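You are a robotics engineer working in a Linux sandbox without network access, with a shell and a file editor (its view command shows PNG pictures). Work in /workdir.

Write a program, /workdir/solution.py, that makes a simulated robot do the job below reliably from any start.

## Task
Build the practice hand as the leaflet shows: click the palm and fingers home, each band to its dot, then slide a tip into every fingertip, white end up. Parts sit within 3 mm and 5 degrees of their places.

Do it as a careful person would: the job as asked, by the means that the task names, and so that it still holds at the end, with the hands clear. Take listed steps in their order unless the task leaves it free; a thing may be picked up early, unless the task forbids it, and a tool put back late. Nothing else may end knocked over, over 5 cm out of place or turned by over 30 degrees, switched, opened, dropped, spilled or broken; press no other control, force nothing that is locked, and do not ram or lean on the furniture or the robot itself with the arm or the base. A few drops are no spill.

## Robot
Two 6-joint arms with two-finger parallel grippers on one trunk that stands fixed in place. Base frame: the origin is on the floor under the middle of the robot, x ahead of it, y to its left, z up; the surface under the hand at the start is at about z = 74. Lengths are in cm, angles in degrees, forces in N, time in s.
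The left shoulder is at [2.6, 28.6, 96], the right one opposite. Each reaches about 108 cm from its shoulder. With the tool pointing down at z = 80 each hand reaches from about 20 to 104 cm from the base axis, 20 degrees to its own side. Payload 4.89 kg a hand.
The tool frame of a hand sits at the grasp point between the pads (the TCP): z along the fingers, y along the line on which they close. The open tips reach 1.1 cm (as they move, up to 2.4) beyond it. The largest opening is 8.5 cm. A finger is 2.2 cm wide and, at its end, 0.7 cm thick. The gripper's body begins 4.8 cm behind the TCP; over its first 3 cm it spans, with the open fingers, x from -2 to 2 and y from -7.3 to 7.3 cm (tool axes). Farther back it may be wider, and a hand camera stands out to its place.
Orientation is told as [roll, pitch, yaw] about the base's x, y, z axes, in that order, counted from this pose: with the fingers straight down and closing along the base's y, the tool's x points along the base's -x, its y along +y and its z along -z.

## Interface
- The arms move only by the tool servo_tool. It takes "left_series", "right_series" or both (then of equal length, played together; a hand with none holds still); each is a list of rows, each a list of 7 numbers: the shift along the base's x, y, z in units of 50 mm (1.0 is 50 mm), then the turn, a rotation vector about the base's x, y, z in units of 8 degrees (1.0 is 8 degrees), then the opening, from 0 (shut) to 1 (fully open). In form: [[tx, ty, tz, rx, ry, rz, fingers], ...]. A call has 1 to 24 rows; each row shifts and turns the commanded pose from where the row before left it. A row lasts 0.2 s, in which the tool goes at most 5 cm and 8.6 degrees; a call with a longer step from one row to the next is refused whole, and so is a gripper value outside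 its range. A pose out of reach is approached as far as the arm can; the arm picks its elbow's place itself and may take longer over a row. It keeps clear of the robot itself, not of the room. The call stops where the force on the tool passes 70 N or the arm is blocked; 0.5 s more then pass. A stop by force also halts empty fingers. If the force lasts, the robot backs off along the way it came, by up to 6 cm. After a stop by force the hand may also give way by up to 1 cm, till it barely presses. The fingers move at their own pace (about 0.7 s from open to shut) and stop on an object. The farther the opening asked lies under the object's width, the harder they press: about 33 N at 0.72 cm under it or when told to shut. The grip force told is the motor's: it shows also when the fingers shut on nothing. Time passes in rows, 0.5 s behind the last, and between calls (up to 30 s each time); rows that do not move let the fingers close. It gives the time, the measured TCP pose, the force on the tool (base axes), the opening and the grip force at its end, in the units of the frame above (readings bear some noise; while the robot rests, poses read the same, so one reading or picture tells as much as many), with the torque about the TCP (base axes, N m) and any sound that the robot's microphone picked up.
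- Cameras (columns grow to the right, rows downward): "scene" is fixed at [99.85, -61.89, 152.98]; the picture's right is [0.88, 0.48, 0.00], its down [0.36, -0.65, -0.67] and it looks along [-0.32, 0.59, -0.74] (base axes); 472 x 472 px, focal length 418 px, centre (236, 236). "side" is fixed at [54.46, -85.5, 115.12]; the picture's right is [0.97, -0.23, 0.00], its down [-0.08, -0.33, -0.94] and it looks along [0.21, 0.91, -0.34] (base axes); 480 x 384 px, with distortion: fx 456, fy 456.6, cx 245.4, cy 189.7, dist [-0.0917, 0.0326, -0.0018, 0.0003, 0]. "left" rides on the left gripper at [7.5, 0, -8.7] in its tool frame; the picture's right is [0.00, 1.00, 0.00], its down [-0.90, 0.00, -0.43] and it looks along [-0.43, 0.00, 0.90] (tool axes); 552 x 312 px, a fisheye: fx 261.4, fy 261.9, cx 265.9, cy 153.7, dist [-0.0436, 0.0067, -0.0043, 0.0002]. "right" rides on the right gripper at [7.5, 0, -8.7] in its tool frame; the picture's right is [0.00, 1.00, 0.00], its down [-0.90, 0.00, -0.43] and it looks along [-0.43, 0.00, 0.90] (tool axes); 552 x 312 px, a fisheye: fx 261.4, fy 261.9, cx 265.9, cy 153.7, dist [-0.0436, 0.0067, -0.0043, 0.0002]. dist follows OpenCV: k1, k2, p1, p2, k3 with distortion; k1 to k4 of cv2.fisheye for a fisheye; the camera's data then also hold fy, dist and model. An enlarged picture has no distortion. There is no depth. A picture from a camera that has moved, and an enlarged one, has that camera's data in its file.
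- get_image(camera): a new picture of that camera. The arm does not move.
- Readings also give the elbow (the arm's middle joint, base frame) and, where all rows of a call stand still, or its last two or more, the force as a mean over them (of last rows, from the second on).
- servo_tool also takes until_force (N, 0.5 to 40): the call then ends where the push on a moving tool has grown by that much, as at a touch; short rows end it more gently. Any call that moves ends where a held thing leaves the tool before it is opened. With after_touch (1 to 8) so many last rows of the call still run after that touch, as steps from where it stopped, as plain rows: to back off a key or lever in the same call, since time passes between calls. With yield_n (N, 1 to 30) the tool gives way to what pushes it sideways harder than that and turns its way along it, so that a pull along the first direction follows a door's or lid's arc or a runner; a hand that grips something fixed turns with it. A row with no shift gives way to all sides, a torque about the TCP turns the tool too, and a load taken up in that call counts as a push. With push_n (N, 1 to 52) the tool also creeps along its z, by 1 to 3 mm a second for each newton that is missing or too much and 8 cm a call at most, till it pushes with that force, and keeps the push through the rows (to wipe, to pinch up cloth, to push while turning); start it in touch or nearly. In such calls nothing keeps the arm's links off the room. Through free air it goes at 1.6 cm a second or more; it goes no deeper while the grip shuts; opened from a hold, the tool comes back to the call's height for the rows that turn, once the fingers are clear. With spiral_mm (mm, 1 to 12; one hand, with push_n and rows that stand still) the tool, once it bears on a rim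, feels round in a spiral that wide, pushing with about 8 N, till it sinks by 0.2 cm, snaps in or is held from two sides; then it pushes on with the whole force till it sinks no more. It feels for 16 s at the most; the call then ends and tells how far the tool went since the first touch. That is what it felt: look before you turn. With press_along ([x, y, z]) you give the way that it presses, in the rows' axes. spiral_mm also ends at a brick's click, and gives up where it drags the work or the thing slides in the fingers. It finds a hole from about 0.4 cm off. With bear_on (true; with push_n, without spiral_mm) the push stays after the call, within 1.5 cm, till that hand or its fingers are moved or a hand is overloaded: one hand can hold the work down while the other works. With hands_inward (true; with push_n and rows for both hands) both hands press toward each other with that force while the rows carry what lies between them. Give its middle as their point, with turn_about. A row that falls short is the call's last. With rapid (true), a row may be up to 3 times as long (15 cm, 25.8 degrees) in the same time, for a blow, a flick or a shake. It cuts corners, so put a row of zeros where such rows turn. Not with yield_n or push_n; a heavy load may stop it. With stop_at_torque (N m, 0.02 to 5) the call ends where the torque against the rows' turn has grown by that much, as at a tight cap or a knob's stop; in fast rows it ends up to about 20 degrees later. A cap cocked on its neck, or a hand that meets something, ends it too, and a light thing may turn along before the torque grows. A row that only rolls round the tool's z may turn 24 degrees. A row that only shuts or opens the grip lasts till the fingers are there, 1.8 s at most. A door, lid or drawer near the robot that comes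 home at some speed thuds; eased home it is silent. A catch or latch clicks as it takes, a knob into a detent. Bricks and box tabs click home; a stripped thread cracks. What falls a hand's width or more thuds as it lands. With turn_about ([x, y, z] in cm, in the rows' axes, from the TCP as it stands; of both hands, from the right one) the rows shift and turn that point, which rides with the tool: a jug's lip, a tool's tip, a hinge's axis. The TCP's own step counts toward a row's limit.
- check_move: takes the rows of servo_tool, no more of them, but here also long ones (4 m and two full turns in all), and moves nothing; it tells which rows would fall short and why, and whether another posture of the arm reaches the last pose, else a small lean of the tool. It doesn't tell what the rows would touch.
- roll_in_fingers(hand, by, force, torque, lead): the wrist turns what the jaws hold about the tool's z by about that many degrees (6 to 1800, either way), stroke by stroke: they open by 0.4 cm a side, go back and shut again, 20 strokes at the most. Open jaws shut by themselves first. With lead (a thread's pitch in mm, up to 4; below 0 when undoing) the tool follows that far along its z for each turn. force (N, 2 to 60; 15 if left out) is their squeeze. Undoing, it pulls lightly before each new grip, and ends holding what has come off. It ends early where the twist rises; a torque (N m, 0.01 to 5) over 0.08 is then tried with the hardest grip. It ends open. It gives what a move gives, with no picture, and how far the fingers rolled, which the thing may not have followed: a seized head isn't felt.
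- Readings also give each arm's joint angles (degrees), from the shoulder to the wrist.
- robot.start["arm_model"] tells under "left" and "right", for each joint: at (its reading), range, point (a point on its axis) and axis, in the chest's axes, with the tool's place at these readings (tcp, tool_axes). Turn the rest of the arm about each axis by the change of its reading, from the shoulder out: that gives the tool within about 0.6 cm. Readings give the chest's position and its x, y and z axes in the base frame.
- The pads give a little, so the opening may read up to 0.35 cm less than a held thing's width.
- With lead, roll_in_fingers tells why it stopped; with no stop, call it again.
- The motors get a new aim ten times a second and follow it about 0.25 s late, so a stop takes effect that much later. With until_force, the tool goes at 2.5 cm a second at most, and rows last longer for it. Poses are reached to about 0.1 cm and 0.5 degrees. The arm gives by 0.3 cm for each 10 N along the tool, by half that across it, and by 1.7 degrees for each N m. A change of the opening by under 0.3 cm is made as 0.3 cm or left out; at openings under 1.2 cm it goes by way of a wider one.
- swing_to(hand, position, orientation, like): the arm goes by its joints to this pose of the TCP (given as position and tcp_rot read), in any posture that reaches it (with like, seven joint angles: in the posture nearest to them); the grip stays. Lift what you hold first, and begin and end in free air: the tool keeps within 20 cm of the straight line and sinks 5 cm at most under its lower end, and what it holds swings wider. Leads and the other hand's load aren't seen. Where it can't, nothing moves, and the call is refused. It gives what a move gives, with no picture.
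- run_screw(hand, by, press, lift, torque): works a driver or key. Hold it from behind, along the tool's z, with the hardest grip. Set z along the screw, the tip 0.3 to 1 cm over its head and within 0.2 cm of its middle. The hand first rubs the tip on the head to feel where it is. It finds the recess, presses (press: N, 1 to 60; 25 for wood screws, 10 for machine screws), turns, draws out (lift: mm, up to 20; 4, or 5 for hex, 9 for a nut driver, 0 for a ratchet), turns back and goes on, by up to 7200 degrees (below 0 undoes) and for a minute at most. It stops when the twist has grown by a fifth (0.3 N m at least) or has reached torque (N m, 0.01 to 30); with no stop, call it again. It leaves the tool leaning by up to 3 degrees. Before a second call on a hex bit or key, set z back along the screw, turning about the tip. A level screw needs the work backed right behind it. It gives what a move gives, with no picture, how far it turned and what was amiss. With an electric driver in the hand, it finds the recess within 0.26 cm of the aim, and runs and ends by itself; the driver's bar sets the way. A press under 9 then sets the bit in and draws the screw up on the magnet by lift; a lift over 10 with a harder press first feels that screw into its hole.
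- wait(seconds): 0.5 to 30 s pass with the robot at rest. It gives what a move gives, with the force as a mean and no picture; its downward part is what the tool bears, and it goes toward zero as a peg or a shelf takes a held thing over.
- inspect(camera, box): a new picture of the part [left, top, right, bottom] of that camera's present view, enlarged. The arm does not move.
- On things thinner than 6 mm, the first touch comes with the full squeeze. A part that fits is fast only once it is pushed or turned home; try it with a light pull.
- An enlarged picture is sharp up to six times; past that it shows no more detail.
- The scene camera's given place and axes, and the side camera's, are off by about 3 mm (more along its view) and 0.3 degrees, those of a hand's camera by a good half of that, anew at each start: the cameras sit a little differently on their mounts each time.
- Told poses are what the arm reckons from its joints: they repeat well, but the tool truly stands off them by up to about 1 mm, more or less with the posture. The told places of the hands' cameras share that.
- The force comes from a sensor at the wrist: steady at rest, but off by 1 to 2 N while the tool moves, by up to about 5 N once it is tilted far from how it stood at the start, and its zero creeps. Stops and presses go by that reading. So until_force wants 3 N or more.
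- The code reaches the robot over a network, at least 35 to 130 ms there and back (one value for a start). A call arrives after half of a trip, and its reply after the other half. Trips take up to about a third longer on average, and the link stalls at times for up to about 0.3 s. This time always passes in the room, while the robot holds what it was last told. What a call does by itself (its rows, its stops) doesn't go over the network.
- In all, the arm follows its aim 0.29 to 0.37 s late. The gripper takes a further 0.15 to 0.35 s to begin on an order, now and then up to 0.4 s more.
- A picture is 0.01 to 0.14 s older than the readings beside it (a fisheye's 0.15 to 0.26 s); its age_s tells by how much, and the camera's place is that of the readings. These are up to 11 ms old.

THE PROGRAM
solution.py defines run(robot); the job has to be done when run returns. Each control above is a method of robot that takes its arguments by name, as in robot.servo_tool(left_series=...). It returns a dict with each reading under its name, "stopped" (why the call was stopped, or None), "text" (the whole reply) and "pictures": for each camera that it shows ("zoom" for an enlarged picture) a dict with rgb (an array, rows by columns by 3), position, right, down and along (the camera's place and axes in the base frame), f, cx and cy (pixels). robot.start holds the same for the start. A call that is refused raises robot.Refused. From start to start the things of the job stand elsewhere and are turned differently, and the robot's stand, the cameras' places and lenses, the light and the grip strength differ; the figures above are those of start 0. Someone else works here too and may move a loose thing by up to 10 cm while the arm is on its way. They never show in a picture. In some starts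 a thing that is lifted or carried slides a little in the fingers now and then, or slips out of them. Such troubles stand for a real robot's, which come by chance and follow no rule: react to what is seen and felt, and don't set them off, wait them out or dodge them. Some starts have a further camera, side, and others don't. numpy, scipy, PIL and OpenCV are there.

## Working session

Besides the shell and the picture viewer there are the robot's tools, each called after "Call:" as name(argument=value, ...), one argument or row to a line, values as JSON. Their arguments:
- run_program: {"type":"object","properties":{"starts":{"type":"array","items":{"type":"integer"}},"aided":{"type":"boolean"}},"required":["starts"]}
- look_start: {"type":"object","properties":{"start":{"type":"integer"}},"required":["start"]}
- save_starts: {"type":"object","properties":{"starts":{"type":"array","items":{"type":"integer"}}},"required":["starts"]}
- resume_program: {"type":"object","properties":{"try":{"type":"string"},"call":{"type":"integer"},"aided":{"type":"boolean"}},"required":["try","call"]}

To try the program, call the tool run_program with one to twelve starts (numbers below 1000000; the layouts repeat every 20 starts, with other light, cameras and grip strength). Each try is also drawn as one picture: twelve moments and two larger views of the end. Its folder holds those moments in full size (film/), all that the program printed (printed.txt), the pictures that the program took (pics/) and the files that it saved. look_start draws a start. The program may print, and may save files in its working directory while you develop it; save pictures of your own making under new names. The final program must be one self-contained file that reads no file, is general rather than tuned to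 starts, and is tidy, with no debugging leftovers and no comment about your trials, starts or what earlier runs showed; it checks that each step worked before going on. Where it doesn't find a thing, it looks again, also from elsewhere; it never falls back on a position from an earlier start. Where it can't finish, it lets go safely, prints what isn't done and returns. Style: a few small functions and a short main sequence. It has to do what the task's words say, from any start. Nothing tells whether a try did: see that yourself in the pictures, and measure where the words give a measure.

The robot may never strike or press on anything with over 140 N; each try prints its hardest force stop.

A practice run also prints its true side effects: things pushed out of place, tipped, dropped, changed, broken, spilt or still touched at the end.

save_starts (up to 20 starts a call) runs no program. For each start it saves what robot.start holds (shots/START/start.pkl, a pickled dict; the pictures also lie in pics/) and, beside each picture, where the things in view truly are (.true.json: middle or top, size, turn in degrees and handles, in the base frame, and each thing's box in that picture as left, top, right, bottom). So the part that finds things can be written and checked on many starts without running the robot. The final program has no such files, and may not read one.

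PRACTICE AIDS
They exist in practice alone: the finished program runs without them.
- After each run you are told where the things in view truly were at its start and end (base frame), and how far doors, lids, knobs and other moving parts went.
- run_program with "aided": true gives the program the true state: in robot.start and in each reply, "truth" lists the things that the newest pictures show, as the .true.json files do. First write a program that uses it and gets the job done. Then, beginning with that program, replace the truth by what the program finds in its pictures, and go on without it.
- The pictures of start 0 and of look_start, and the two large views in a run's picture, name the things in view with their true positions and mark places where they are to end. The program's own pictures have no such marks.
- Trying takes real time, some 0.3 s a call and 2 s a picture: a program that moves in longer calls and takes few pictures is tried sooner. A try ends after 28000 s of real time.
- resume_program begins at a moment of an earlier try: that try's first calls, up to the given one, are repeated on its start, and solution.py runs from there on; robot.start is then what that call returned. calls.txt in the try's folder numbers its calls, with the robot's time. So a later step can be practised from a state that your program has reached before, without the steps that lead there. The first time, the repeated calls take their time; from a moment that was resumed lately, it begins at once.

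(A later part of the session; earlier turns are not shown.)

Call:
run_program(
  starts=[290,291,292,293,294,295,296,297,298,299],
)

```text
start 290: the program ran to its end; ended at 1392 s after 670 calls; force stops 0; side effects: none; picture: runs/063_start290/film.png
truly, at the start (base frame, cm): hand stand middle [73.3, -1.0, 77.1], turned -90.0 degrees; gold wrist cuff middle [77.8, 44.7, 75.1], turned 158.0 degrees; long french tip middle [72.1, -20.8, 77.0], turned -95.0 degrees; long french tip middle [71.6, -25.8, 77.0], turned -95.0 degrees; long french tip middle [71.3, -30.7, 77.0], turned -95.0 degrees; long french tip middle [70.9, -35.7, 77.0], turned -95.0 degrees; long french tip middle [70.3, -40.7, 77.0], turned -95.0 degrees; practice palm middle [80.0, 27.7, 76.5], turned -158.0 degrees; practice thumb middle [59.9, 18.6, 75.8], turned -169.0 degrees; index finger middle [63.8, 18.2, 79.4], turned -90.0 degrees; middle finger middle [63.8, 23.2, 79.8], turned -90.0 degrees; ring finger middle [63.8, 38.2, 79.5], turned -90.0 degrees; little finger middle [63.8, 28.2, 78.7], turned -90.0 degrees; left practice hand parts board middle [69.3, 28.2, 75.3], turned -90.0 degrees; right practice hand parts board middle [71.3, -30.7, 75.1], turned -95.0 degrees
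truly, at the end (base frame, cm): hand stand middle [73.3, -1.0, 77.1], turned -90.0 degrees; gold wrist cuff middle [73.3, -1.0, 76.7], turned -90.0 degrees; long french tip middle [73.0, 0.1, 95.5], turned 90.0 degrees; long french tip middle [73.0, -2.1, 94.9], turned -89.0 degrees; long french tip middle [73.0, 2.3, 94.7], turned -90.0 degrees; long french tip middle [73.0, -4.3, 93.3], turned -90.0 degrees; long french tip middle [73.0, 4.8, 88.5], turned -90.0 degrees; practice palm middle [73.3, 0.3, 82.7], turned -90.0 degrees; practice thumb middle [73.3, 4.8, 85.2], turned -90.0 degrees; index finger middle [73.3, 2.3, 90.6], turned -91.0 degrees; middle finger middle [73.3, 0.1, 91.0], turned -90.0 degrees; ring finger middle [73.3, -2.1, 90.7], turned -90.0 degrees; little finger middle [73.3, -4.3, 89.9], turned -90.0 degrees; left practice hand parts board middle [69.5, 28.2, 75.3], turned -90.0 degrees; right practice hand parts board middle [70.7, -30.7, 75.1], turned -95.0 degrees
tip 5: the right hand did not get to its place (stopped in row 11 (right hand): the held thing left the tool; the commanded pose is now the measured one)

start 291: the program ran to its end; ended at 1078 s after 562 calls; force stops 0; side effects: none; picture: runs/063_start291/film.png
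truly, at the start (base frame, cm): hand stand middle [58.3, -1.0, 77.1], turned -90.0 degrees; gold wrist cuff middle [61.5, 41.0, 75.9], turned 17.0 degrees; long french tip middle [58.5, -21.0, 77.0], turned -86.0 degrees; long french tip middle [58.8, -26.0, 77.0], turned -86.0 degrees; long french tip middle [59.3, -30.9, 77.0], turned -86.0 degrees; long french tip middle [59.6, -35.9, 77.0], turned -86.0 degrees; long french tip middle [59.8, -40.9, 77.0], turned -86.0 degrees; practice palm middle [61.9, 20.6, 76.5], turned -74.0 degrees; practice thumb middle [44.3, 40.0, 75.8], turned 75.0 degrees; index finger middle [48.8, 18.2, 79.4], turned -90.0 degrees; middle finger middle [48.8, 23.2, 79.8], turned -90.0 degrees; ring finger middle [48.8, 38.2, 79.5], turned -90.0 degrees; little finger middle [48.8, 28.2, 78.7], turned -90.0 degrees; right practice hand parts board middle [59.2, -30.9, 75.1], turned -86.0 degrees; left practice hand parts board middle [54.3, 28.2, 75.3], turned -90.0 degrees; practice hand leaflet middle [95.2, 1.7, 87.3], turned -73.0 degrees
truly, at the end (base frame, cm): hand stand middle [58.3, -1.0, 77.1], turned -90.0 degrees; gold wrist cuff middle [58.3, -1.0, 76.7], turned -90.0 degrees; long french tip middle [58.0, 0.1, 95.5], turned -89.0 degrees; long french tip middle [58.0, -2.1, 94.9], turned -90.0 degrees; long french tip middle [58.0, 2.3, 94.7], turned -90.0 degrees; long french tip middle [58.0, -4.3, 93.3], turned -90.0 degrees; long french tip middle [58.0, 4.8, 88.5], turned -90.0 degrees; practice palm middle [58.3, 0.3, 82.7], turned -90.0 degrees; practice thumb middle [58.3, 4.8, 85.2], turned -91.0 degrees; index finger middle [58.3, 2.3, 90.6], turned -90.0 degrees; middle finger middle [58.3, 0.1, 91.0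], turned -90.0 degrees; ring finger middle [58.3, -2.1, 90.7], turned -90.0 degrees; little finger middle [58.3, -4.3, 89.9], turned -90.0 degrees; left practice hand parts board middle [54.3, 28.2, 75.3], turned -90.0 degrees; right practice hand parts board middle [59.3, -30.9, 75.1], turned -86.0 degrees

start 292: the program ran to its end; ended at 1135 s after 565 calls; force stops 0; side effects: none; picture: runs/063_start292/film.png
truly, at the start (base frame, cm): hand stand middle [63.3, 14.0, 77.1], turned -90.0 degrees; gold wrist cuff middle [68.4, 52.3, 75.9], turned 83.0 degrees; long french tip middle [50.8, -3.6, 77.0], turned -75.0 degrees; long french tip middle [52.1, -8.4, 77.0], turned -75.0 degrees; long french tip middle [53.5, -13.2, 77.0], turned -75.0 degrees; long french tip middle [54.8, -18.1, 77.0], turned -75.0 degrees; long french tip middle [55.9, -23.0, 77.0], turned -75.0 degrees; practice palm middle [69.9, 44.4, 76.3], turned 19.0 degrees; practice thumb middle [45.8, 43.8, 75.0], turned 154.0 degrees; index finger middle [54.7, 33.6, 79.4], turned -84.0 degrees; middle finger middle [54.2, 38.6, 79.8], turned -84.0 degrees; ring finger middle [52.7, 53.5, 79.5], turned -84.0 degrees; little finger middle [53.7, 43.5, 78.7], turned -84.0 degrees; left practice hand parts board middle [59.2, 44.1, 75.3], turned -84.0 degrees; right practice hand parts board middle [53.4, -13.3, 75.1], turned -75.0 degrees
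truly, at the end (base frame, cm): hand stand middle [63.3, 14.0, 77.1], turned -90.0 degrees; gold wrist cuff middle [63.3, 14.0, 76.7], turned -90.0 degrees; long french tip middle [63.0, 15.1, 95.5], turned -89.0 degrees; long french tip middle [63.0, 12.9, 94.9], turned -89.0 degrees; long french tip middle [63.0, 17.3, 94.7], turned -90.0 degrees; long french tip middle [63.0, 10.7, 93.3], turned -90.0 degrees; long french tip middle [63.0, 19.8, 88.5], turned -90.0 degrees; practice palm middle [63.3, 15.3, 82.7], turned -90.0 degrees; practice thumb middle [63.3, 19.8, 85.2], turned -90.0 degrees; index finger middle [63.3, 17.3, 90.6], turned -90.0 degrees; middle finger middle [63.3, 15.1, 91.0], turned -90.0 degrees; ring finger middle [63.3, 12.9, 90.7], turned -91.0 degrees; little finger middle [63.3, 10.7, 89.9], turned -90.0 degrees; left practice hand parts board middle [59.2, 44.1, 75.3], turned -84.0 degrees; right practice hand parts board middle [53.5, -13.2, 75.1], turned -75.0 degrees

start 293: the program ran to its end; ended at 1037 s after 544 calls; force stops 0; side effects: none; picture: runs/063_start293/film.png
truly, at the start (base frame, cm): hand stand middle [73.3, -1.0, 77.1], turned -90.0 degrees; gold wrist cuff middle [72.3, 44.0, 75.1], turned 2.0 degrees; long french tip middle [75.0, -21.0, 77.0], turned -102.0 degrees; long french tip middle [73.9, -25.9, 77.0], turned -102.0 degrees; long french tip middle [73.1, -30.8, 77.0], turned -102.0 degrees; long french tip middle [72.1, -35.7, 77.0], turned -102.0 degrees; long french tip middle [70.9, -40.6, 77.0], turned -102.0 degrees; practice palm middle [77.6, 25.4, 79.7], turned -26.0 degrees; practice thumb middle [60.1, 26.1, 75.8], turned -82.0 degrees; index finger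 middle [63.8, 18.2, 79.4], turned -90.0 degrees; middle finger middle [63.8, 23.2, 79.8], turned -90.0 degrees; ring finger middle [63.8, 38.2, 79.5], turned -90.0 degrees; little finger middle [63.8, 28.2, 78.7], turned -90.0 degrees; left practice hand parts board middle [69.3, 28.2, 75.3], turned -90.0 degrees; right practice hand parts board middle [73.0, -30.8, 75.1], turned -102.0 degrees
truly, at the end (base frame, cm): hand stand middle [73.3, -1.0, 77.1], turned -90.0 degrees; gold wrist cuff middle [73.3, -1.0, 76.7], turned -90.0 degrees; long french tip middle [73.0, 0.2, 95.5], turned -90.0 degrees; long french tip middle [73.0, -2.0, 94.9], turned -89.0 degrees; long french tip middle [73.0, 2.4, 94.7], turned -89.0 degrees; long french tip middle [73.0, -4.2, 93.3], turned -90.0 degrees; long french tip middle [73.0, 4.9, 88.5], turned -90.0 degrees; practice palm middle [73.3, 0.3, 82.7], turned -90.0 degrees; practice thumb middle [73.3, 4.8, 85.2], turned -90.0 degrees; index finger middle [73.3, 2.3, 90.6], turned -90.0 degrees; middle finger middle [73.3, 0.1, 91.0], turned -90.0 degrees; ring finger middle [73.3, -2.1, 90.7], turned -90.0 degrees; little finger middle [73.3, -4.3, 89.9], turned -90.0 degrees; left practice hand parts board middle [69.3, 28.2, 75.3], turned -90.0 degrees; right practice hand parts board middle [72.6, -30.7, 75.1], turned -102.0 degrees

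start 294: the program ran to its end; ended at 1371 s after 684 calls; force stops 0; side effects: none; picture: runs/063_start294/film.png
truly, at the start (base frame, cm): hand stand middle [63.3, 9.0, 77.1], turned -90.0 degrees; gold wrist cuff middle [69.4, 53.9, 75.5], turned -124.0 degrees; long french tip middle [64.9, -10.3, 77.0], turned -95.0 degrees; long french tip middle [64.4, -15.3, 77.0], turned -95.0 degrees; long french tip middle [64.2, -20.3, 77.0], turned -95.0 degrees; long french tip middle [63.7, -25.3, 77.0], turned -95.0 degrees; long french tip middle [63.2, -30.2, 77.0], turned -95.0 degrees; practice palm middle [66.0, 40.0, 76.5], turned -14.0 degrees; practice thumb middle [48.3, 51.8, 75.0], turned 177.0 degrees; index finger middle [53.8, 28.2, 79.4], turned -90.0 degrees; middle finger middle [53.8, 33.2, 79.8], turned -90.0 degrees; ring finger middle [53.8, 48.2, 79.5], turned -90.0 degrees; little finger middle [53.8, 38.2, 78.7], turned -90.0 degrees; right practice hand parts board middle [64.1, -20.3, 75.1], turned -95.0 degrees; left practice hand parts board middle [59.3, 38.2, 75.3], turned -90.0 degrees
truly, at the end (base frame, cm): hand stand middle [63.3, 9.0, 77.1], turned -90.0 degrees; gold wrist cuff middle [63.3, 9.0, 76.7], turned -90.0 degrees; long french tip middle [63.0, 10.1, 95.5], turned -90.0 degrees; long french tip middle [63.0, 7.9, 94.9], turned -90.0 degrees; long french tip middle [63.0, 12.3, 94.7], turned -89.0 degrees; long french tip middle [63.0, 5.7, 93.3], turned -90.0 degrees; long french tip middle [63.0, 14.8, 88.5], turned -90.0 degrees; practice palm middle [63.3, 10.3, 82.7], turned -90.0 degrees; practice thumb middle [63.3, 14.8, 85.2], turned -90.0 degrees; index finger middle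 [63.3, 12.3, 90.6], turned -90.0 degrees; middle finger middle [63.3, 10.1, 91.0], turned -90.0 degrees; ring finger middle [63.3, 7.9, 90.7], turned -91.0 degrees; little finger middle [63.3, 5.7, 89.9], turned -90.0 degrees; left practice hand parts board middle [59.3, 38.2, 75.3], turned -90.0 degrees; right practice hand parts board middle [63.7, -20.2, 75.1], turned -95.0 degrees
tip 5: the right hand did not get to its place (stopped in row 15 (right hand): the held thing left the tool; the commanded pose is now the measured one)
tip 1: it has slipped out

start 295: the program ran to its end; ended at 1089 s after 564 calls; force stops 0; side effects: none; picture: runs/063_start295/film.png
truly, at the start (base frame, cm): hand stand middle [73.3, -1.0, 77.1], turned -90.0 degrees; gold wrist cuff middle [76.2, 44.6, 75.1], turned -116.0 degrees; long french tip middle [61.7, -20.0, 77.0], turned -84.0 degrees; long french tip middle [62.2, -25.0, 77.0], turned -84.0 degrees; long french tip middle [62.8, -29.9, 77.0], turned -84.0 degrees; long french tip middle [63.3, -34.9, 77.0], turned -84.0 degrees; long french tip middle [63.7, -39.9, 77.0], turned -84.0 degrees; practice palm middle [74.8, 19.5, 76.5], turned -101.0 degrees; practice thumb middle [52.5, 21.5, 75.0], turned -23.0 degrees; index finger middle [63.8, 18.2, 79.4], turned -90.0 degrees; middle finger middle [63.8, 23.2, 79.8], turned -90.0 degrees; ring finger middle [63.8, 38.2, 79.5], turned -90.0 degrees; little finger middle [63.8, 28.2, 78.7], turned -90.0 degrees; right practice hand parts board middle [62.8, -29.9, 75.1], turned -84.0 degrees; left practice hand parts board middle [69.3, 28.2, 75.3], turned -90.0 degrees
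truly, at the end (base frame, cm): hand stand middle [73.3, -1.0, 77.1], turned -90.0 degrees; gold wrist cuff middle [73.3, -1.0, 76.7], turned -90.0 degrees; long french tip middle [73.0, 0.1, 95.5], turned -89.0 degrees; long french tip middle [73.0, -2.1, 94.9], turned -90.0 degrees; long french tip middle [73.0, 2.3, 94.7], turned -90.0 degrees; long french tip middle [73.0, -4.3, 93.3], turned -90.0 degrees; long french tip middle [73.0, 4.8, 88.5], turned -90.0 degrees; practice palm middle [73.3, 0.3, 82.7], turned -90.0 degrees; practice thumb middle [73.3, 4.8, 85.2], turned -89.0 degrees; index finger middle [73.3, 2.3, 90.6], turned -90.0 degrees; middle finger middle [73.3, 0.1, 91.0], turned -90.0 degrees; ring finger middle [73.3, -2.1, 90.7], turned -90.0 degrees; little finger middle [73.3, -4.3, 89.9], turned -90.0 degrees; right practice hand parts board middle [62.5, -30.0, 75.1], turned -84.0 degrees; left practice hand parts board middle [69.4, 28.2, 75.3], turned -90.0 degrees

start 296: the program ran to its end; ended at 1145 s after 598 calls; force stops 0; side effects: none; picture: runs/063_start296/film.png
truly, at the start (base frame, cm): hand stand middle [68.3, 4.0, 77.1], turned -90.0 degrees; gold wrist cuff middle [74.1, 32.1, 75.9], turned -16.0 degrees; long french tip middle [60.7, -15.7, 77.0], turned -63.0 degrees; long french tip middle [62.9, -20.2, 77.0], turned -63.0 degrees; long french tip middle [65.3, -24.6, 77.0], turned -63.0 degrees; long french tip middle [67.5, -29.1, 77.0], turned -63.0 degrees; long french tip middle [69.7, -33.6, 77.0], turned -63.0 degrees; practice palm middle [74.3, 23.7, 76.5], turned 17.0 degrees; practice thumb middle [51.8, 36.1, 75.0], turned -137.0 degrees; index finger middle [60.2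, 23.8, 79.4], turned -87.0 degrees; middle finger middle [60.0, 28.8, 79.8], turned -87.0 degrees; ring finger middle [59.1, 43.7, 79.5], turned -87.0 degrees; little finger middle [59.7, 33.7, 78.7], turned -87.0 degrees; left practice hand parts board middle [65.2, 34.1, 75.3], turned -87.0 degrees; right practice hand parts board middle [65.2, -24.6, 75.1], turned -63.0 degrees
truly, at the end (base frame, cm): hand stand middle [68.3, 4.0, 77.1], turned -90.0 degrees; gold wrist cuff middle [68.3, 4.0, 76.7], turned -90.0 degrees; long french tip middle [68.0, 5.1, 95.5], turned -90.0 degrees; long french tip middle [68.0, 2.9, 94.9], turned -90.0 degrees; long french tip middle [68.0, 7.3, 94.7], turned -90.0 degrees; long french tip middle [68.0, 0.7, 93.3], turned -90.0 degrees; long french tip middle [68.0, 9.8, 88.5], turned -90.0 degrees; practice palm middle [68.3, 5.3, 82.7], turned -90.0 degrees; practice thumb middle [68.3, 9.8, 85.2], turned -90.0 degrees; index finger middle [68.3, 7.3, 90.6], turned -90.0 degrees; middle finger middle [68.3, 5.1, 91.0], turned -91.0 degrees; ring finger middle [68.3, 2.9, 90.7], turned -91.0 degrees; little finger middle [68.3, 0.7, 89.9], turned -91.0 degrees; left practice hand parts board middle [65.1, 34.1, 75.3], turned -87.0 degrees; right practice hand parts board middle [65.3, -24.6, 75.1], turned -63.0 degrees
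tip 4: it has slipped out

start 297: the program ran to its end; ended at 1047 s after 546 calls; force stops 0; side effects: none; picture: runs/063_start297/film.png
truly, at the start (base frame, cm): hand stand middle [63.3, 9.0, 77.1], turned -90.0 degrees; gold wrist cuff middle [64.3, 48.4, 75.9], turned 58.0 degrees; long french tip middle [60.3, -9.5, 77.0], turned -75.0 degrees; long french tip middle [61.6, -14.4, 77.0], turned -75.0 degrees; long french tip middle [63.1, -19.2, 77.0], turned -75.0 degrees; long french tip middle [64.4, -24.0, 77.0], turned -75.0 degrees; long french tip middle [65.5, -28.8, 77.0], turned -75.0 degrees; practice palm middle [66.0, 37.5, 79.7], turned 156.0 degrees; practice thumb middle [47.7, 33.4, 75.1], turned 98.0 degrees; index finger middle [54.8, 27.3, 79.4], turned -92.0 degrees; middle finger middle [55.0, 32.3, 79.8], turned -92.0 degrees; ring finger middle [55.7, 47.3, 79.5], turned -92.0 degrees; little finger middle [55.2, 37.3, 78.7], turned -92.0 degrees; right practice hand parts board middle [63.0, -19.2, 75.1], turned -75.0 degrees; left practice hand parts board middle [60.7, 37.1, 75.3], turned -92.0 degrees; practice hand leaflet middle [98.2, 14.2, 87.3], turned -97.0 degrees
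truly, at the end (base frame, cm): hand stand middle [63.3, 9.0, 77.1], turned -90.0 degrees; gold wrist cuff middle [63.3, 9.0, 76.7], turned -90.0 degrees; long french tip middle [63.0, 10.1, 95.5], turned -89.0 degrees; long french tip middle [63.0, 7.9, 94.9], turned -90.0 degrees; long french tip middle [63.0, 12.3, 94.7], turned -90.0 degrees; long french tip middle [63.0, 5.7, 93.3], turned -90.0 degrees; long french tip middle [63.0, 14.8, 88.5], turned -90.0 degrees; practice palm middle [63.3, 10.3, 82.7], turned -90.0 degrees; practice thumb middle [63.3, 14.8, 85.2], turned -90.0 degrees; index finger middle [63.3, 12.3, 90.6], turned -91.0 degrees; middle finger middle [63.3, 10.1, 91.0], turned -90.0 degrees; ring finger middle [63.3, 7.9, 90.7], turned -90.0 degrees; little finger middle [63.3, 5.7, 89.9], turned -91.0 degrees; left practice hand parts board middle [60.7, 37.1, 75.3], turned -92.0 degrees; right practice hand parts board middle [62.9, -19.2, 75.1], turned -75.0 degrees

start 298: the program ran to its end; ended at 1513 s after 770 calls; force stops 0; side effects: none; picture: runs/063_start298/film.png
truly, at the start (base frame, cm): hand stand middle [73.3, -1.0, 77.1], turned -90.0 degrees; gold wrist cuff middle [80.0, 38.6, 75.9], turned 110.0 degrees; long french tip middle [69.1, -20.3, 77.0], turned -85.0 degrees; long french tip middle [69.5, -25.3, 77.0], turned -85.0 degrees; long french tip middle [70.0, -30.3, 77.0], turned -85.0 degrees; long french tip middle [70.4, -35.3, 77.0], turned -85.0 degrees; long french tip middle [70.7, -40.3, 77.0], turned -85.0 degrees; practice palm middle [81.9, 24.0, 76.3], turned -100.0 degrees; practice thumb middle [61.0, 40.0, 75.8], turned 38.0 degrees; index finger middle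 [65.4, 17.8, 79.4], turned -88.0 degrees; middle finger middle [65.2, 22.8, 79.8], turned -88.0 degrees; ring finger middle [64.8, 37.8, 79.5], turned -88.0 degrees; little finger middle [65.1, 27.8, 78.7], turned -88.0 degrees; left practice hand parts board middle [70.6, 27.9, 75.3], turned -88.0 degrees; right practice hand parts board middle [70.0, -30.3, 75.1], turned -85.0 degrees
truly, at the end (base frame, cm): hand stand middle [73.3, -1.0, 77.1], turned -90.0 degrees; gold wrist cuff middle [73.3, -0.9, 76.7], turned -90.0 degrees; long french tip middle [73.0, 0.1, 95.5], turned 90.0 degrees; long french tip middle [73.0, -2.0, 94.9], turned -90.0 degrees; long french tip middle [73.0, 2.4, 94.7], turned -90.0 degrees; long french tip middle [73.0, -4.2, 93.3], turned -90.0 degrees; long french tip middle [73.0, 4.9, 88.5], turned -90.0 degrees; practice palm middle [73.3, 0.3, 82.7], turned -90.0 degrees; practice thumb middle [73.3, 4.8, 85.2], turned -90.0 degrees; index finger middle [73.3, 2.3, 90.6], turned -90.0 degrees; middle finger middle [73.3, 0.1, 91.0], turned -90.0 degrees; ring finger middle [73.3, -2.1, 90.7], turned -90.0 degrees; little finger middle [73.3, -4.3, 89.9], turned -90.0 degrees; right practice hand parts board middle [69.9, -30.3, 75.1], turned -85.0 degrees; left practice hand parts board middle [70.6, 27.9, 75.3], turned -88.0 degrees
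tip 3: it does not go in
tip 3: no grip fits on it, and there is no room to shove it
tip 3: no grip fits on it, and there is no room to shove it
tip 3: no grip fits on it, and there is no room to shove it
tip 3: the left hand did not get to its place (stopped in row 24 (left hand): the held thing left the tool; the commanded pose is now the measured one)

start 299: the program ran to its end; ended at 1142 s after 572 calls; force stops 0; side effects: none; picture: runs/063_start299/film.png
truly, at the start (base frame, cm): hand stand middle [68.3, -1.0, 77.1], turned -90.0 degrees; gold wrist cuff middle [74.0, 43.7, 75.5], turned -74.0 degrees; long french tip middle [57.5, -20.0, 77.0], turned -67.0 degrees; long french tip middle [59.4, -24.6, 77.0], turned -67.0 degrees; long french tip middle [61.5, -29.2, 77.0], turned -67.0 degrees; long french tip middle [63.4, -33.8, 77.0], turned -67.0 degrees; long french tip middle [65.2, -38.5, 77.0], turned -67.0 degrees; practice palm middle [76.4, 27.6, 76.1], turned -158.0 degrees; practice thumb middle [51.2, 24.8, 75.3], turned -114.0 degrees; index finger middle [58.8, 18.2, 79.4], turned -90.0 degrees; middle finger middle [58.8, 23.2, 79.8], turned -90.0 degrees; ring finger middle [58.8, 38.2, 79.5], turned -90.0 degrees; little finger middle [58.8, 28.2, 78.7], turned -90.0 degrees; right practice hand parts board middle [61.4, -29.2, 75.1], turned -67.0 degrees; left practice hand parts board middle [64.3, 28.2, 75.3], turned -90.0 degrees; practice hand leaflet middle [100.5, -8.0, 87.3], turned -83.0 degrees
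truly, at the end (base frame, cm): hand stand middle [68.3, -1.0, 77.1], turned -90.0 degrees; gold wrist cuff middle [68.3, -1.0, 76.7], turned -90.0 degrees; long french tip middle [68.0, 0.1, 95.5], turned -90.0 degrees; long french tip middle [68.0, -2.1, 94.9], turned -90.0 degrees; long french tip middle [68.0, 2.3, 94.7], turned -90.0 degrees; long french tip middle [68.0, -4.3, 93.3], turned -90.0 degrees; long french tip middle [68.0, 4.8, 88.5], turned -90.0 degrees; practice palm middle [68.3, 0.3, 82.7], turned -90.0 degrees; practice thumb middle [68.3, 4.8, 85.2], turned -89.0 degrees; index finger middle [68.3, 2.3, 90.6], turned -91.0 degrees; middle finger middle [68.3, 0.1, 91.0], turned -90.0 degrees; ring finger middle [68.3, -2.1, 90.7], turned -90.0 degrees; little finger middle [68.3, -4.3, 89.9], turned -90.0 degrees; right practice hand parts board middle [61.1, -29.3, 75.1], turned -67.0 degrees; left practice hand parts board middle [64.3, 28.2, 75.3], turned -90.0 degrees
```

```bash
cd /workdir/runs; for s in 290 291 292 293 294 295 296 297 298 299; do echo $s $(ls 063_start$s/pics/*.png | tail -3 | xargs -n1 basename) $(ls 063_start$s/film | tail -3); done; cat ../dev/mont.py
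```

```text
290 719_zoom.png 725_zoom.png 726_zoom.png 09_1026s.png 10_1205s.png 11_1392s.png
291 608_zoom.png 614_zoom.png 615_zoom.png 09_822s.png 10_964s.png 11_1078s.png
292 611_zoom.png 617_zoom.png 618_zoom.png 09_845s.png 10_987s.png 11_1135s.png
293 588_zoom.png 595_zoom.png 596_zoom.png 09_789s.png 10_927s.png 11_1037s.png
294 734_zoom.png 740_zoom.png 741_zoom.png 09_987s.png 10_1215s.png 11_1371s.png
295 610_zoom.png 616_zoom.png 617_zoom.png 09_806s.png 10_945s.png 11_1089s.png
296 644_zoom.png 650_zoom.png 651_zoom.png 09_848s.png 10_996s.png 11_1145s.png
297 590_zoom.png 597_zoom.png 598_zoom.png 09_797s.png 10_933s.png 11_1047s.png
298 820_zoom.png 827_zoom.png 828_zoom.png 09_1091s.png 10_1354s.png 11_1513s.png
299 618_zoom.png 624_zoom.png 625_zoom.png 09_852s.png 10_997s.png 11_1142s.png
import sys, cv2, numpy as np
out, cols, size = sys.argv[1], int(sys.argv[2]), int(sys.argv[3])
ims=[]
for f in sys.argv[4:]:
    i=cv2.imread(f); s=size/max(i.shape[:2]); i=cv2.resize(i,None,fx=s,fy=s,interpolation=cv2.INTER_AREA if s<1 else cv2.INTER_CUBIC)
    c=np.zeros((size,size,3),np.uint8); c[:i.shape[0],:i.shape[1]]=i[:size,:size]
    cv2.putText(c,f.split('/')[-1][:-4],(3,14),0,0.5,(0,255,255),1); ims.append(c)
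while len(ims)%cols: ims.append(ims[0]*0)
cv2.imwrite(out,np.vstack([np.hstack(ims[i:i+cols]) for i in range(0,len(ims),cols)]))
```

```bash
cd /workdir/dev; f=""; for s in 290 291 292 293 294 295 296 297 298 299; do f="$f $(ls ../runs/063_start$s/pics/*zoom.png | tail -1)"; done; python3 mont.py ../v/a.png 5 380 $f
```

```text
(no output)
```

View /workdir/v/a.png

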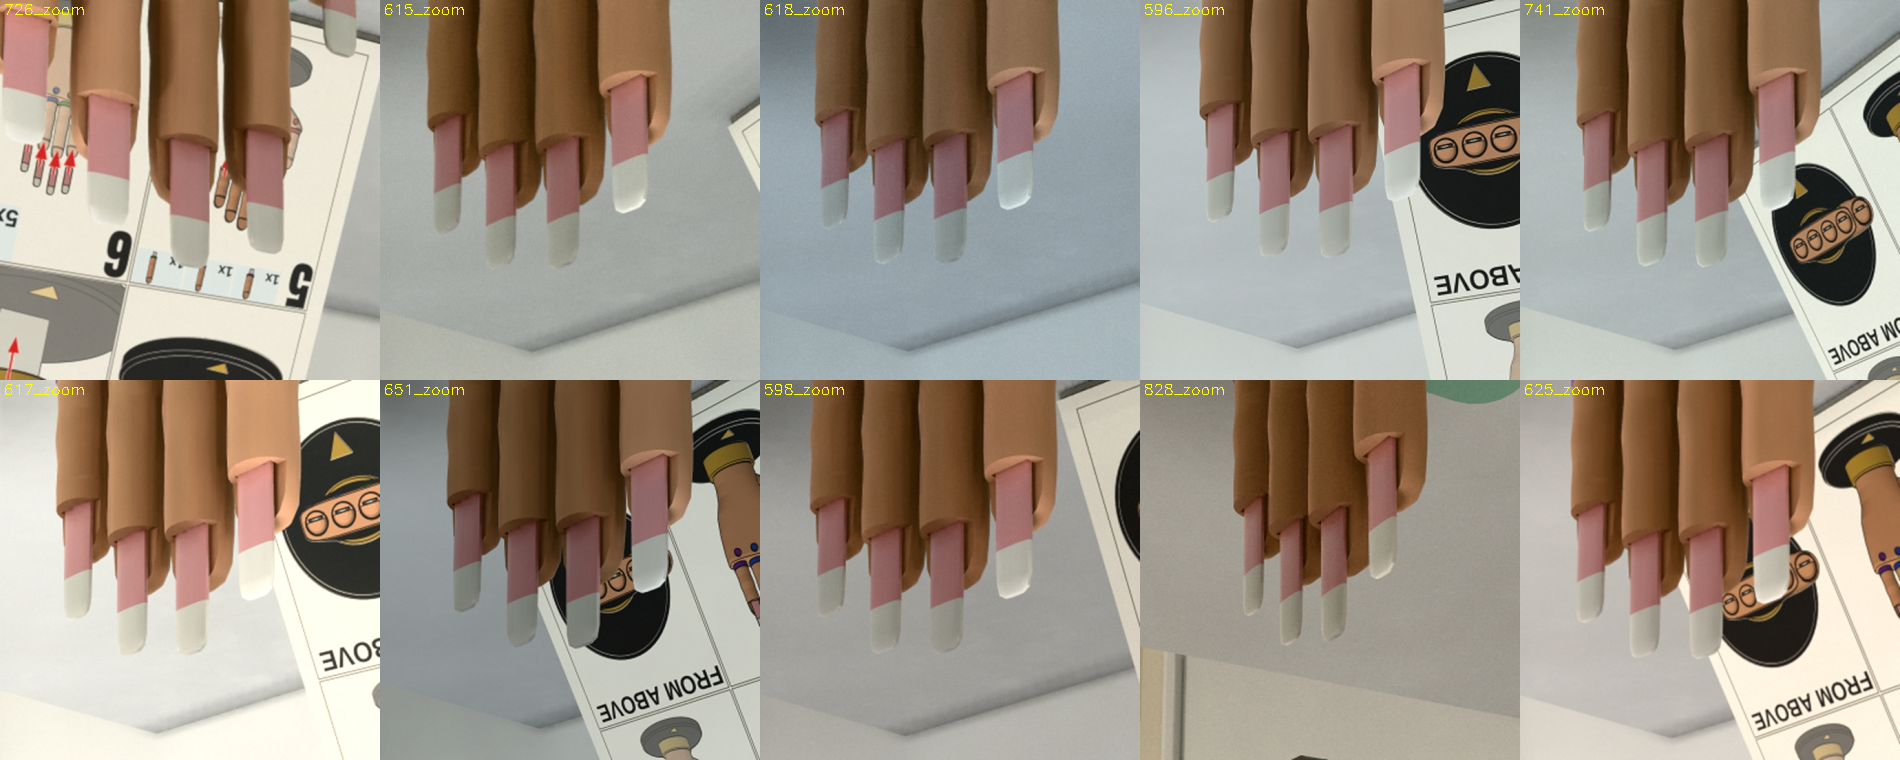

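```bash
cd /workdir/dev; for s in 290 294 296 298; do cat ../runs/063_start$s/printed.txt; tail -22 ../runs/063_start$s/calls.txt | cut -c1-110 | tail -3; done; f=""; for s in 290 294 296 298; do f="$f $(ls ../runs/063_start$s/pics/*zoom.png | tail -6)"; done; python3 mont.py ../v/a.png 6 320 $f
```

```text
tip 5: the right hand did not get to its place (stopped in row 11 (right hand): the held thing left the tool; the commanded pose is now the measured one)
668 1382.9 s inspect
669 1388.6 s servo_tool
670 1392.0 s servo_tool
tip 5: the right hand did not get to its place (stopped in row 15 (right hand): the held thing left the tool; the commanded pose is now the measured one)
tip 1: it has slipped out
682 1363.7 s inspect
683 1367.2 s servo_tool
684 1371.2 s servo_tool
tip 4: it has slipped out
596 1135.8 s inspect
597 1139.3 s servo_tool
598 1144.9 s servo_tool
tip 3: it does not go in
tip 3: no grip fits on it, and there is no room to shove it
tip 3: no grip fits on it, and there is no room to shove it
tip 3: no grip fits on it, and there is no room to shove it
tip 3: the left hand did not get to its place (stopped in row 24 (left hand): the held thing left the tool; the commanded pose is now the measured one)
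768 1505.1 s inspect
769 1508.8 s servo_tool
770 1512.7 s servo_tool
```

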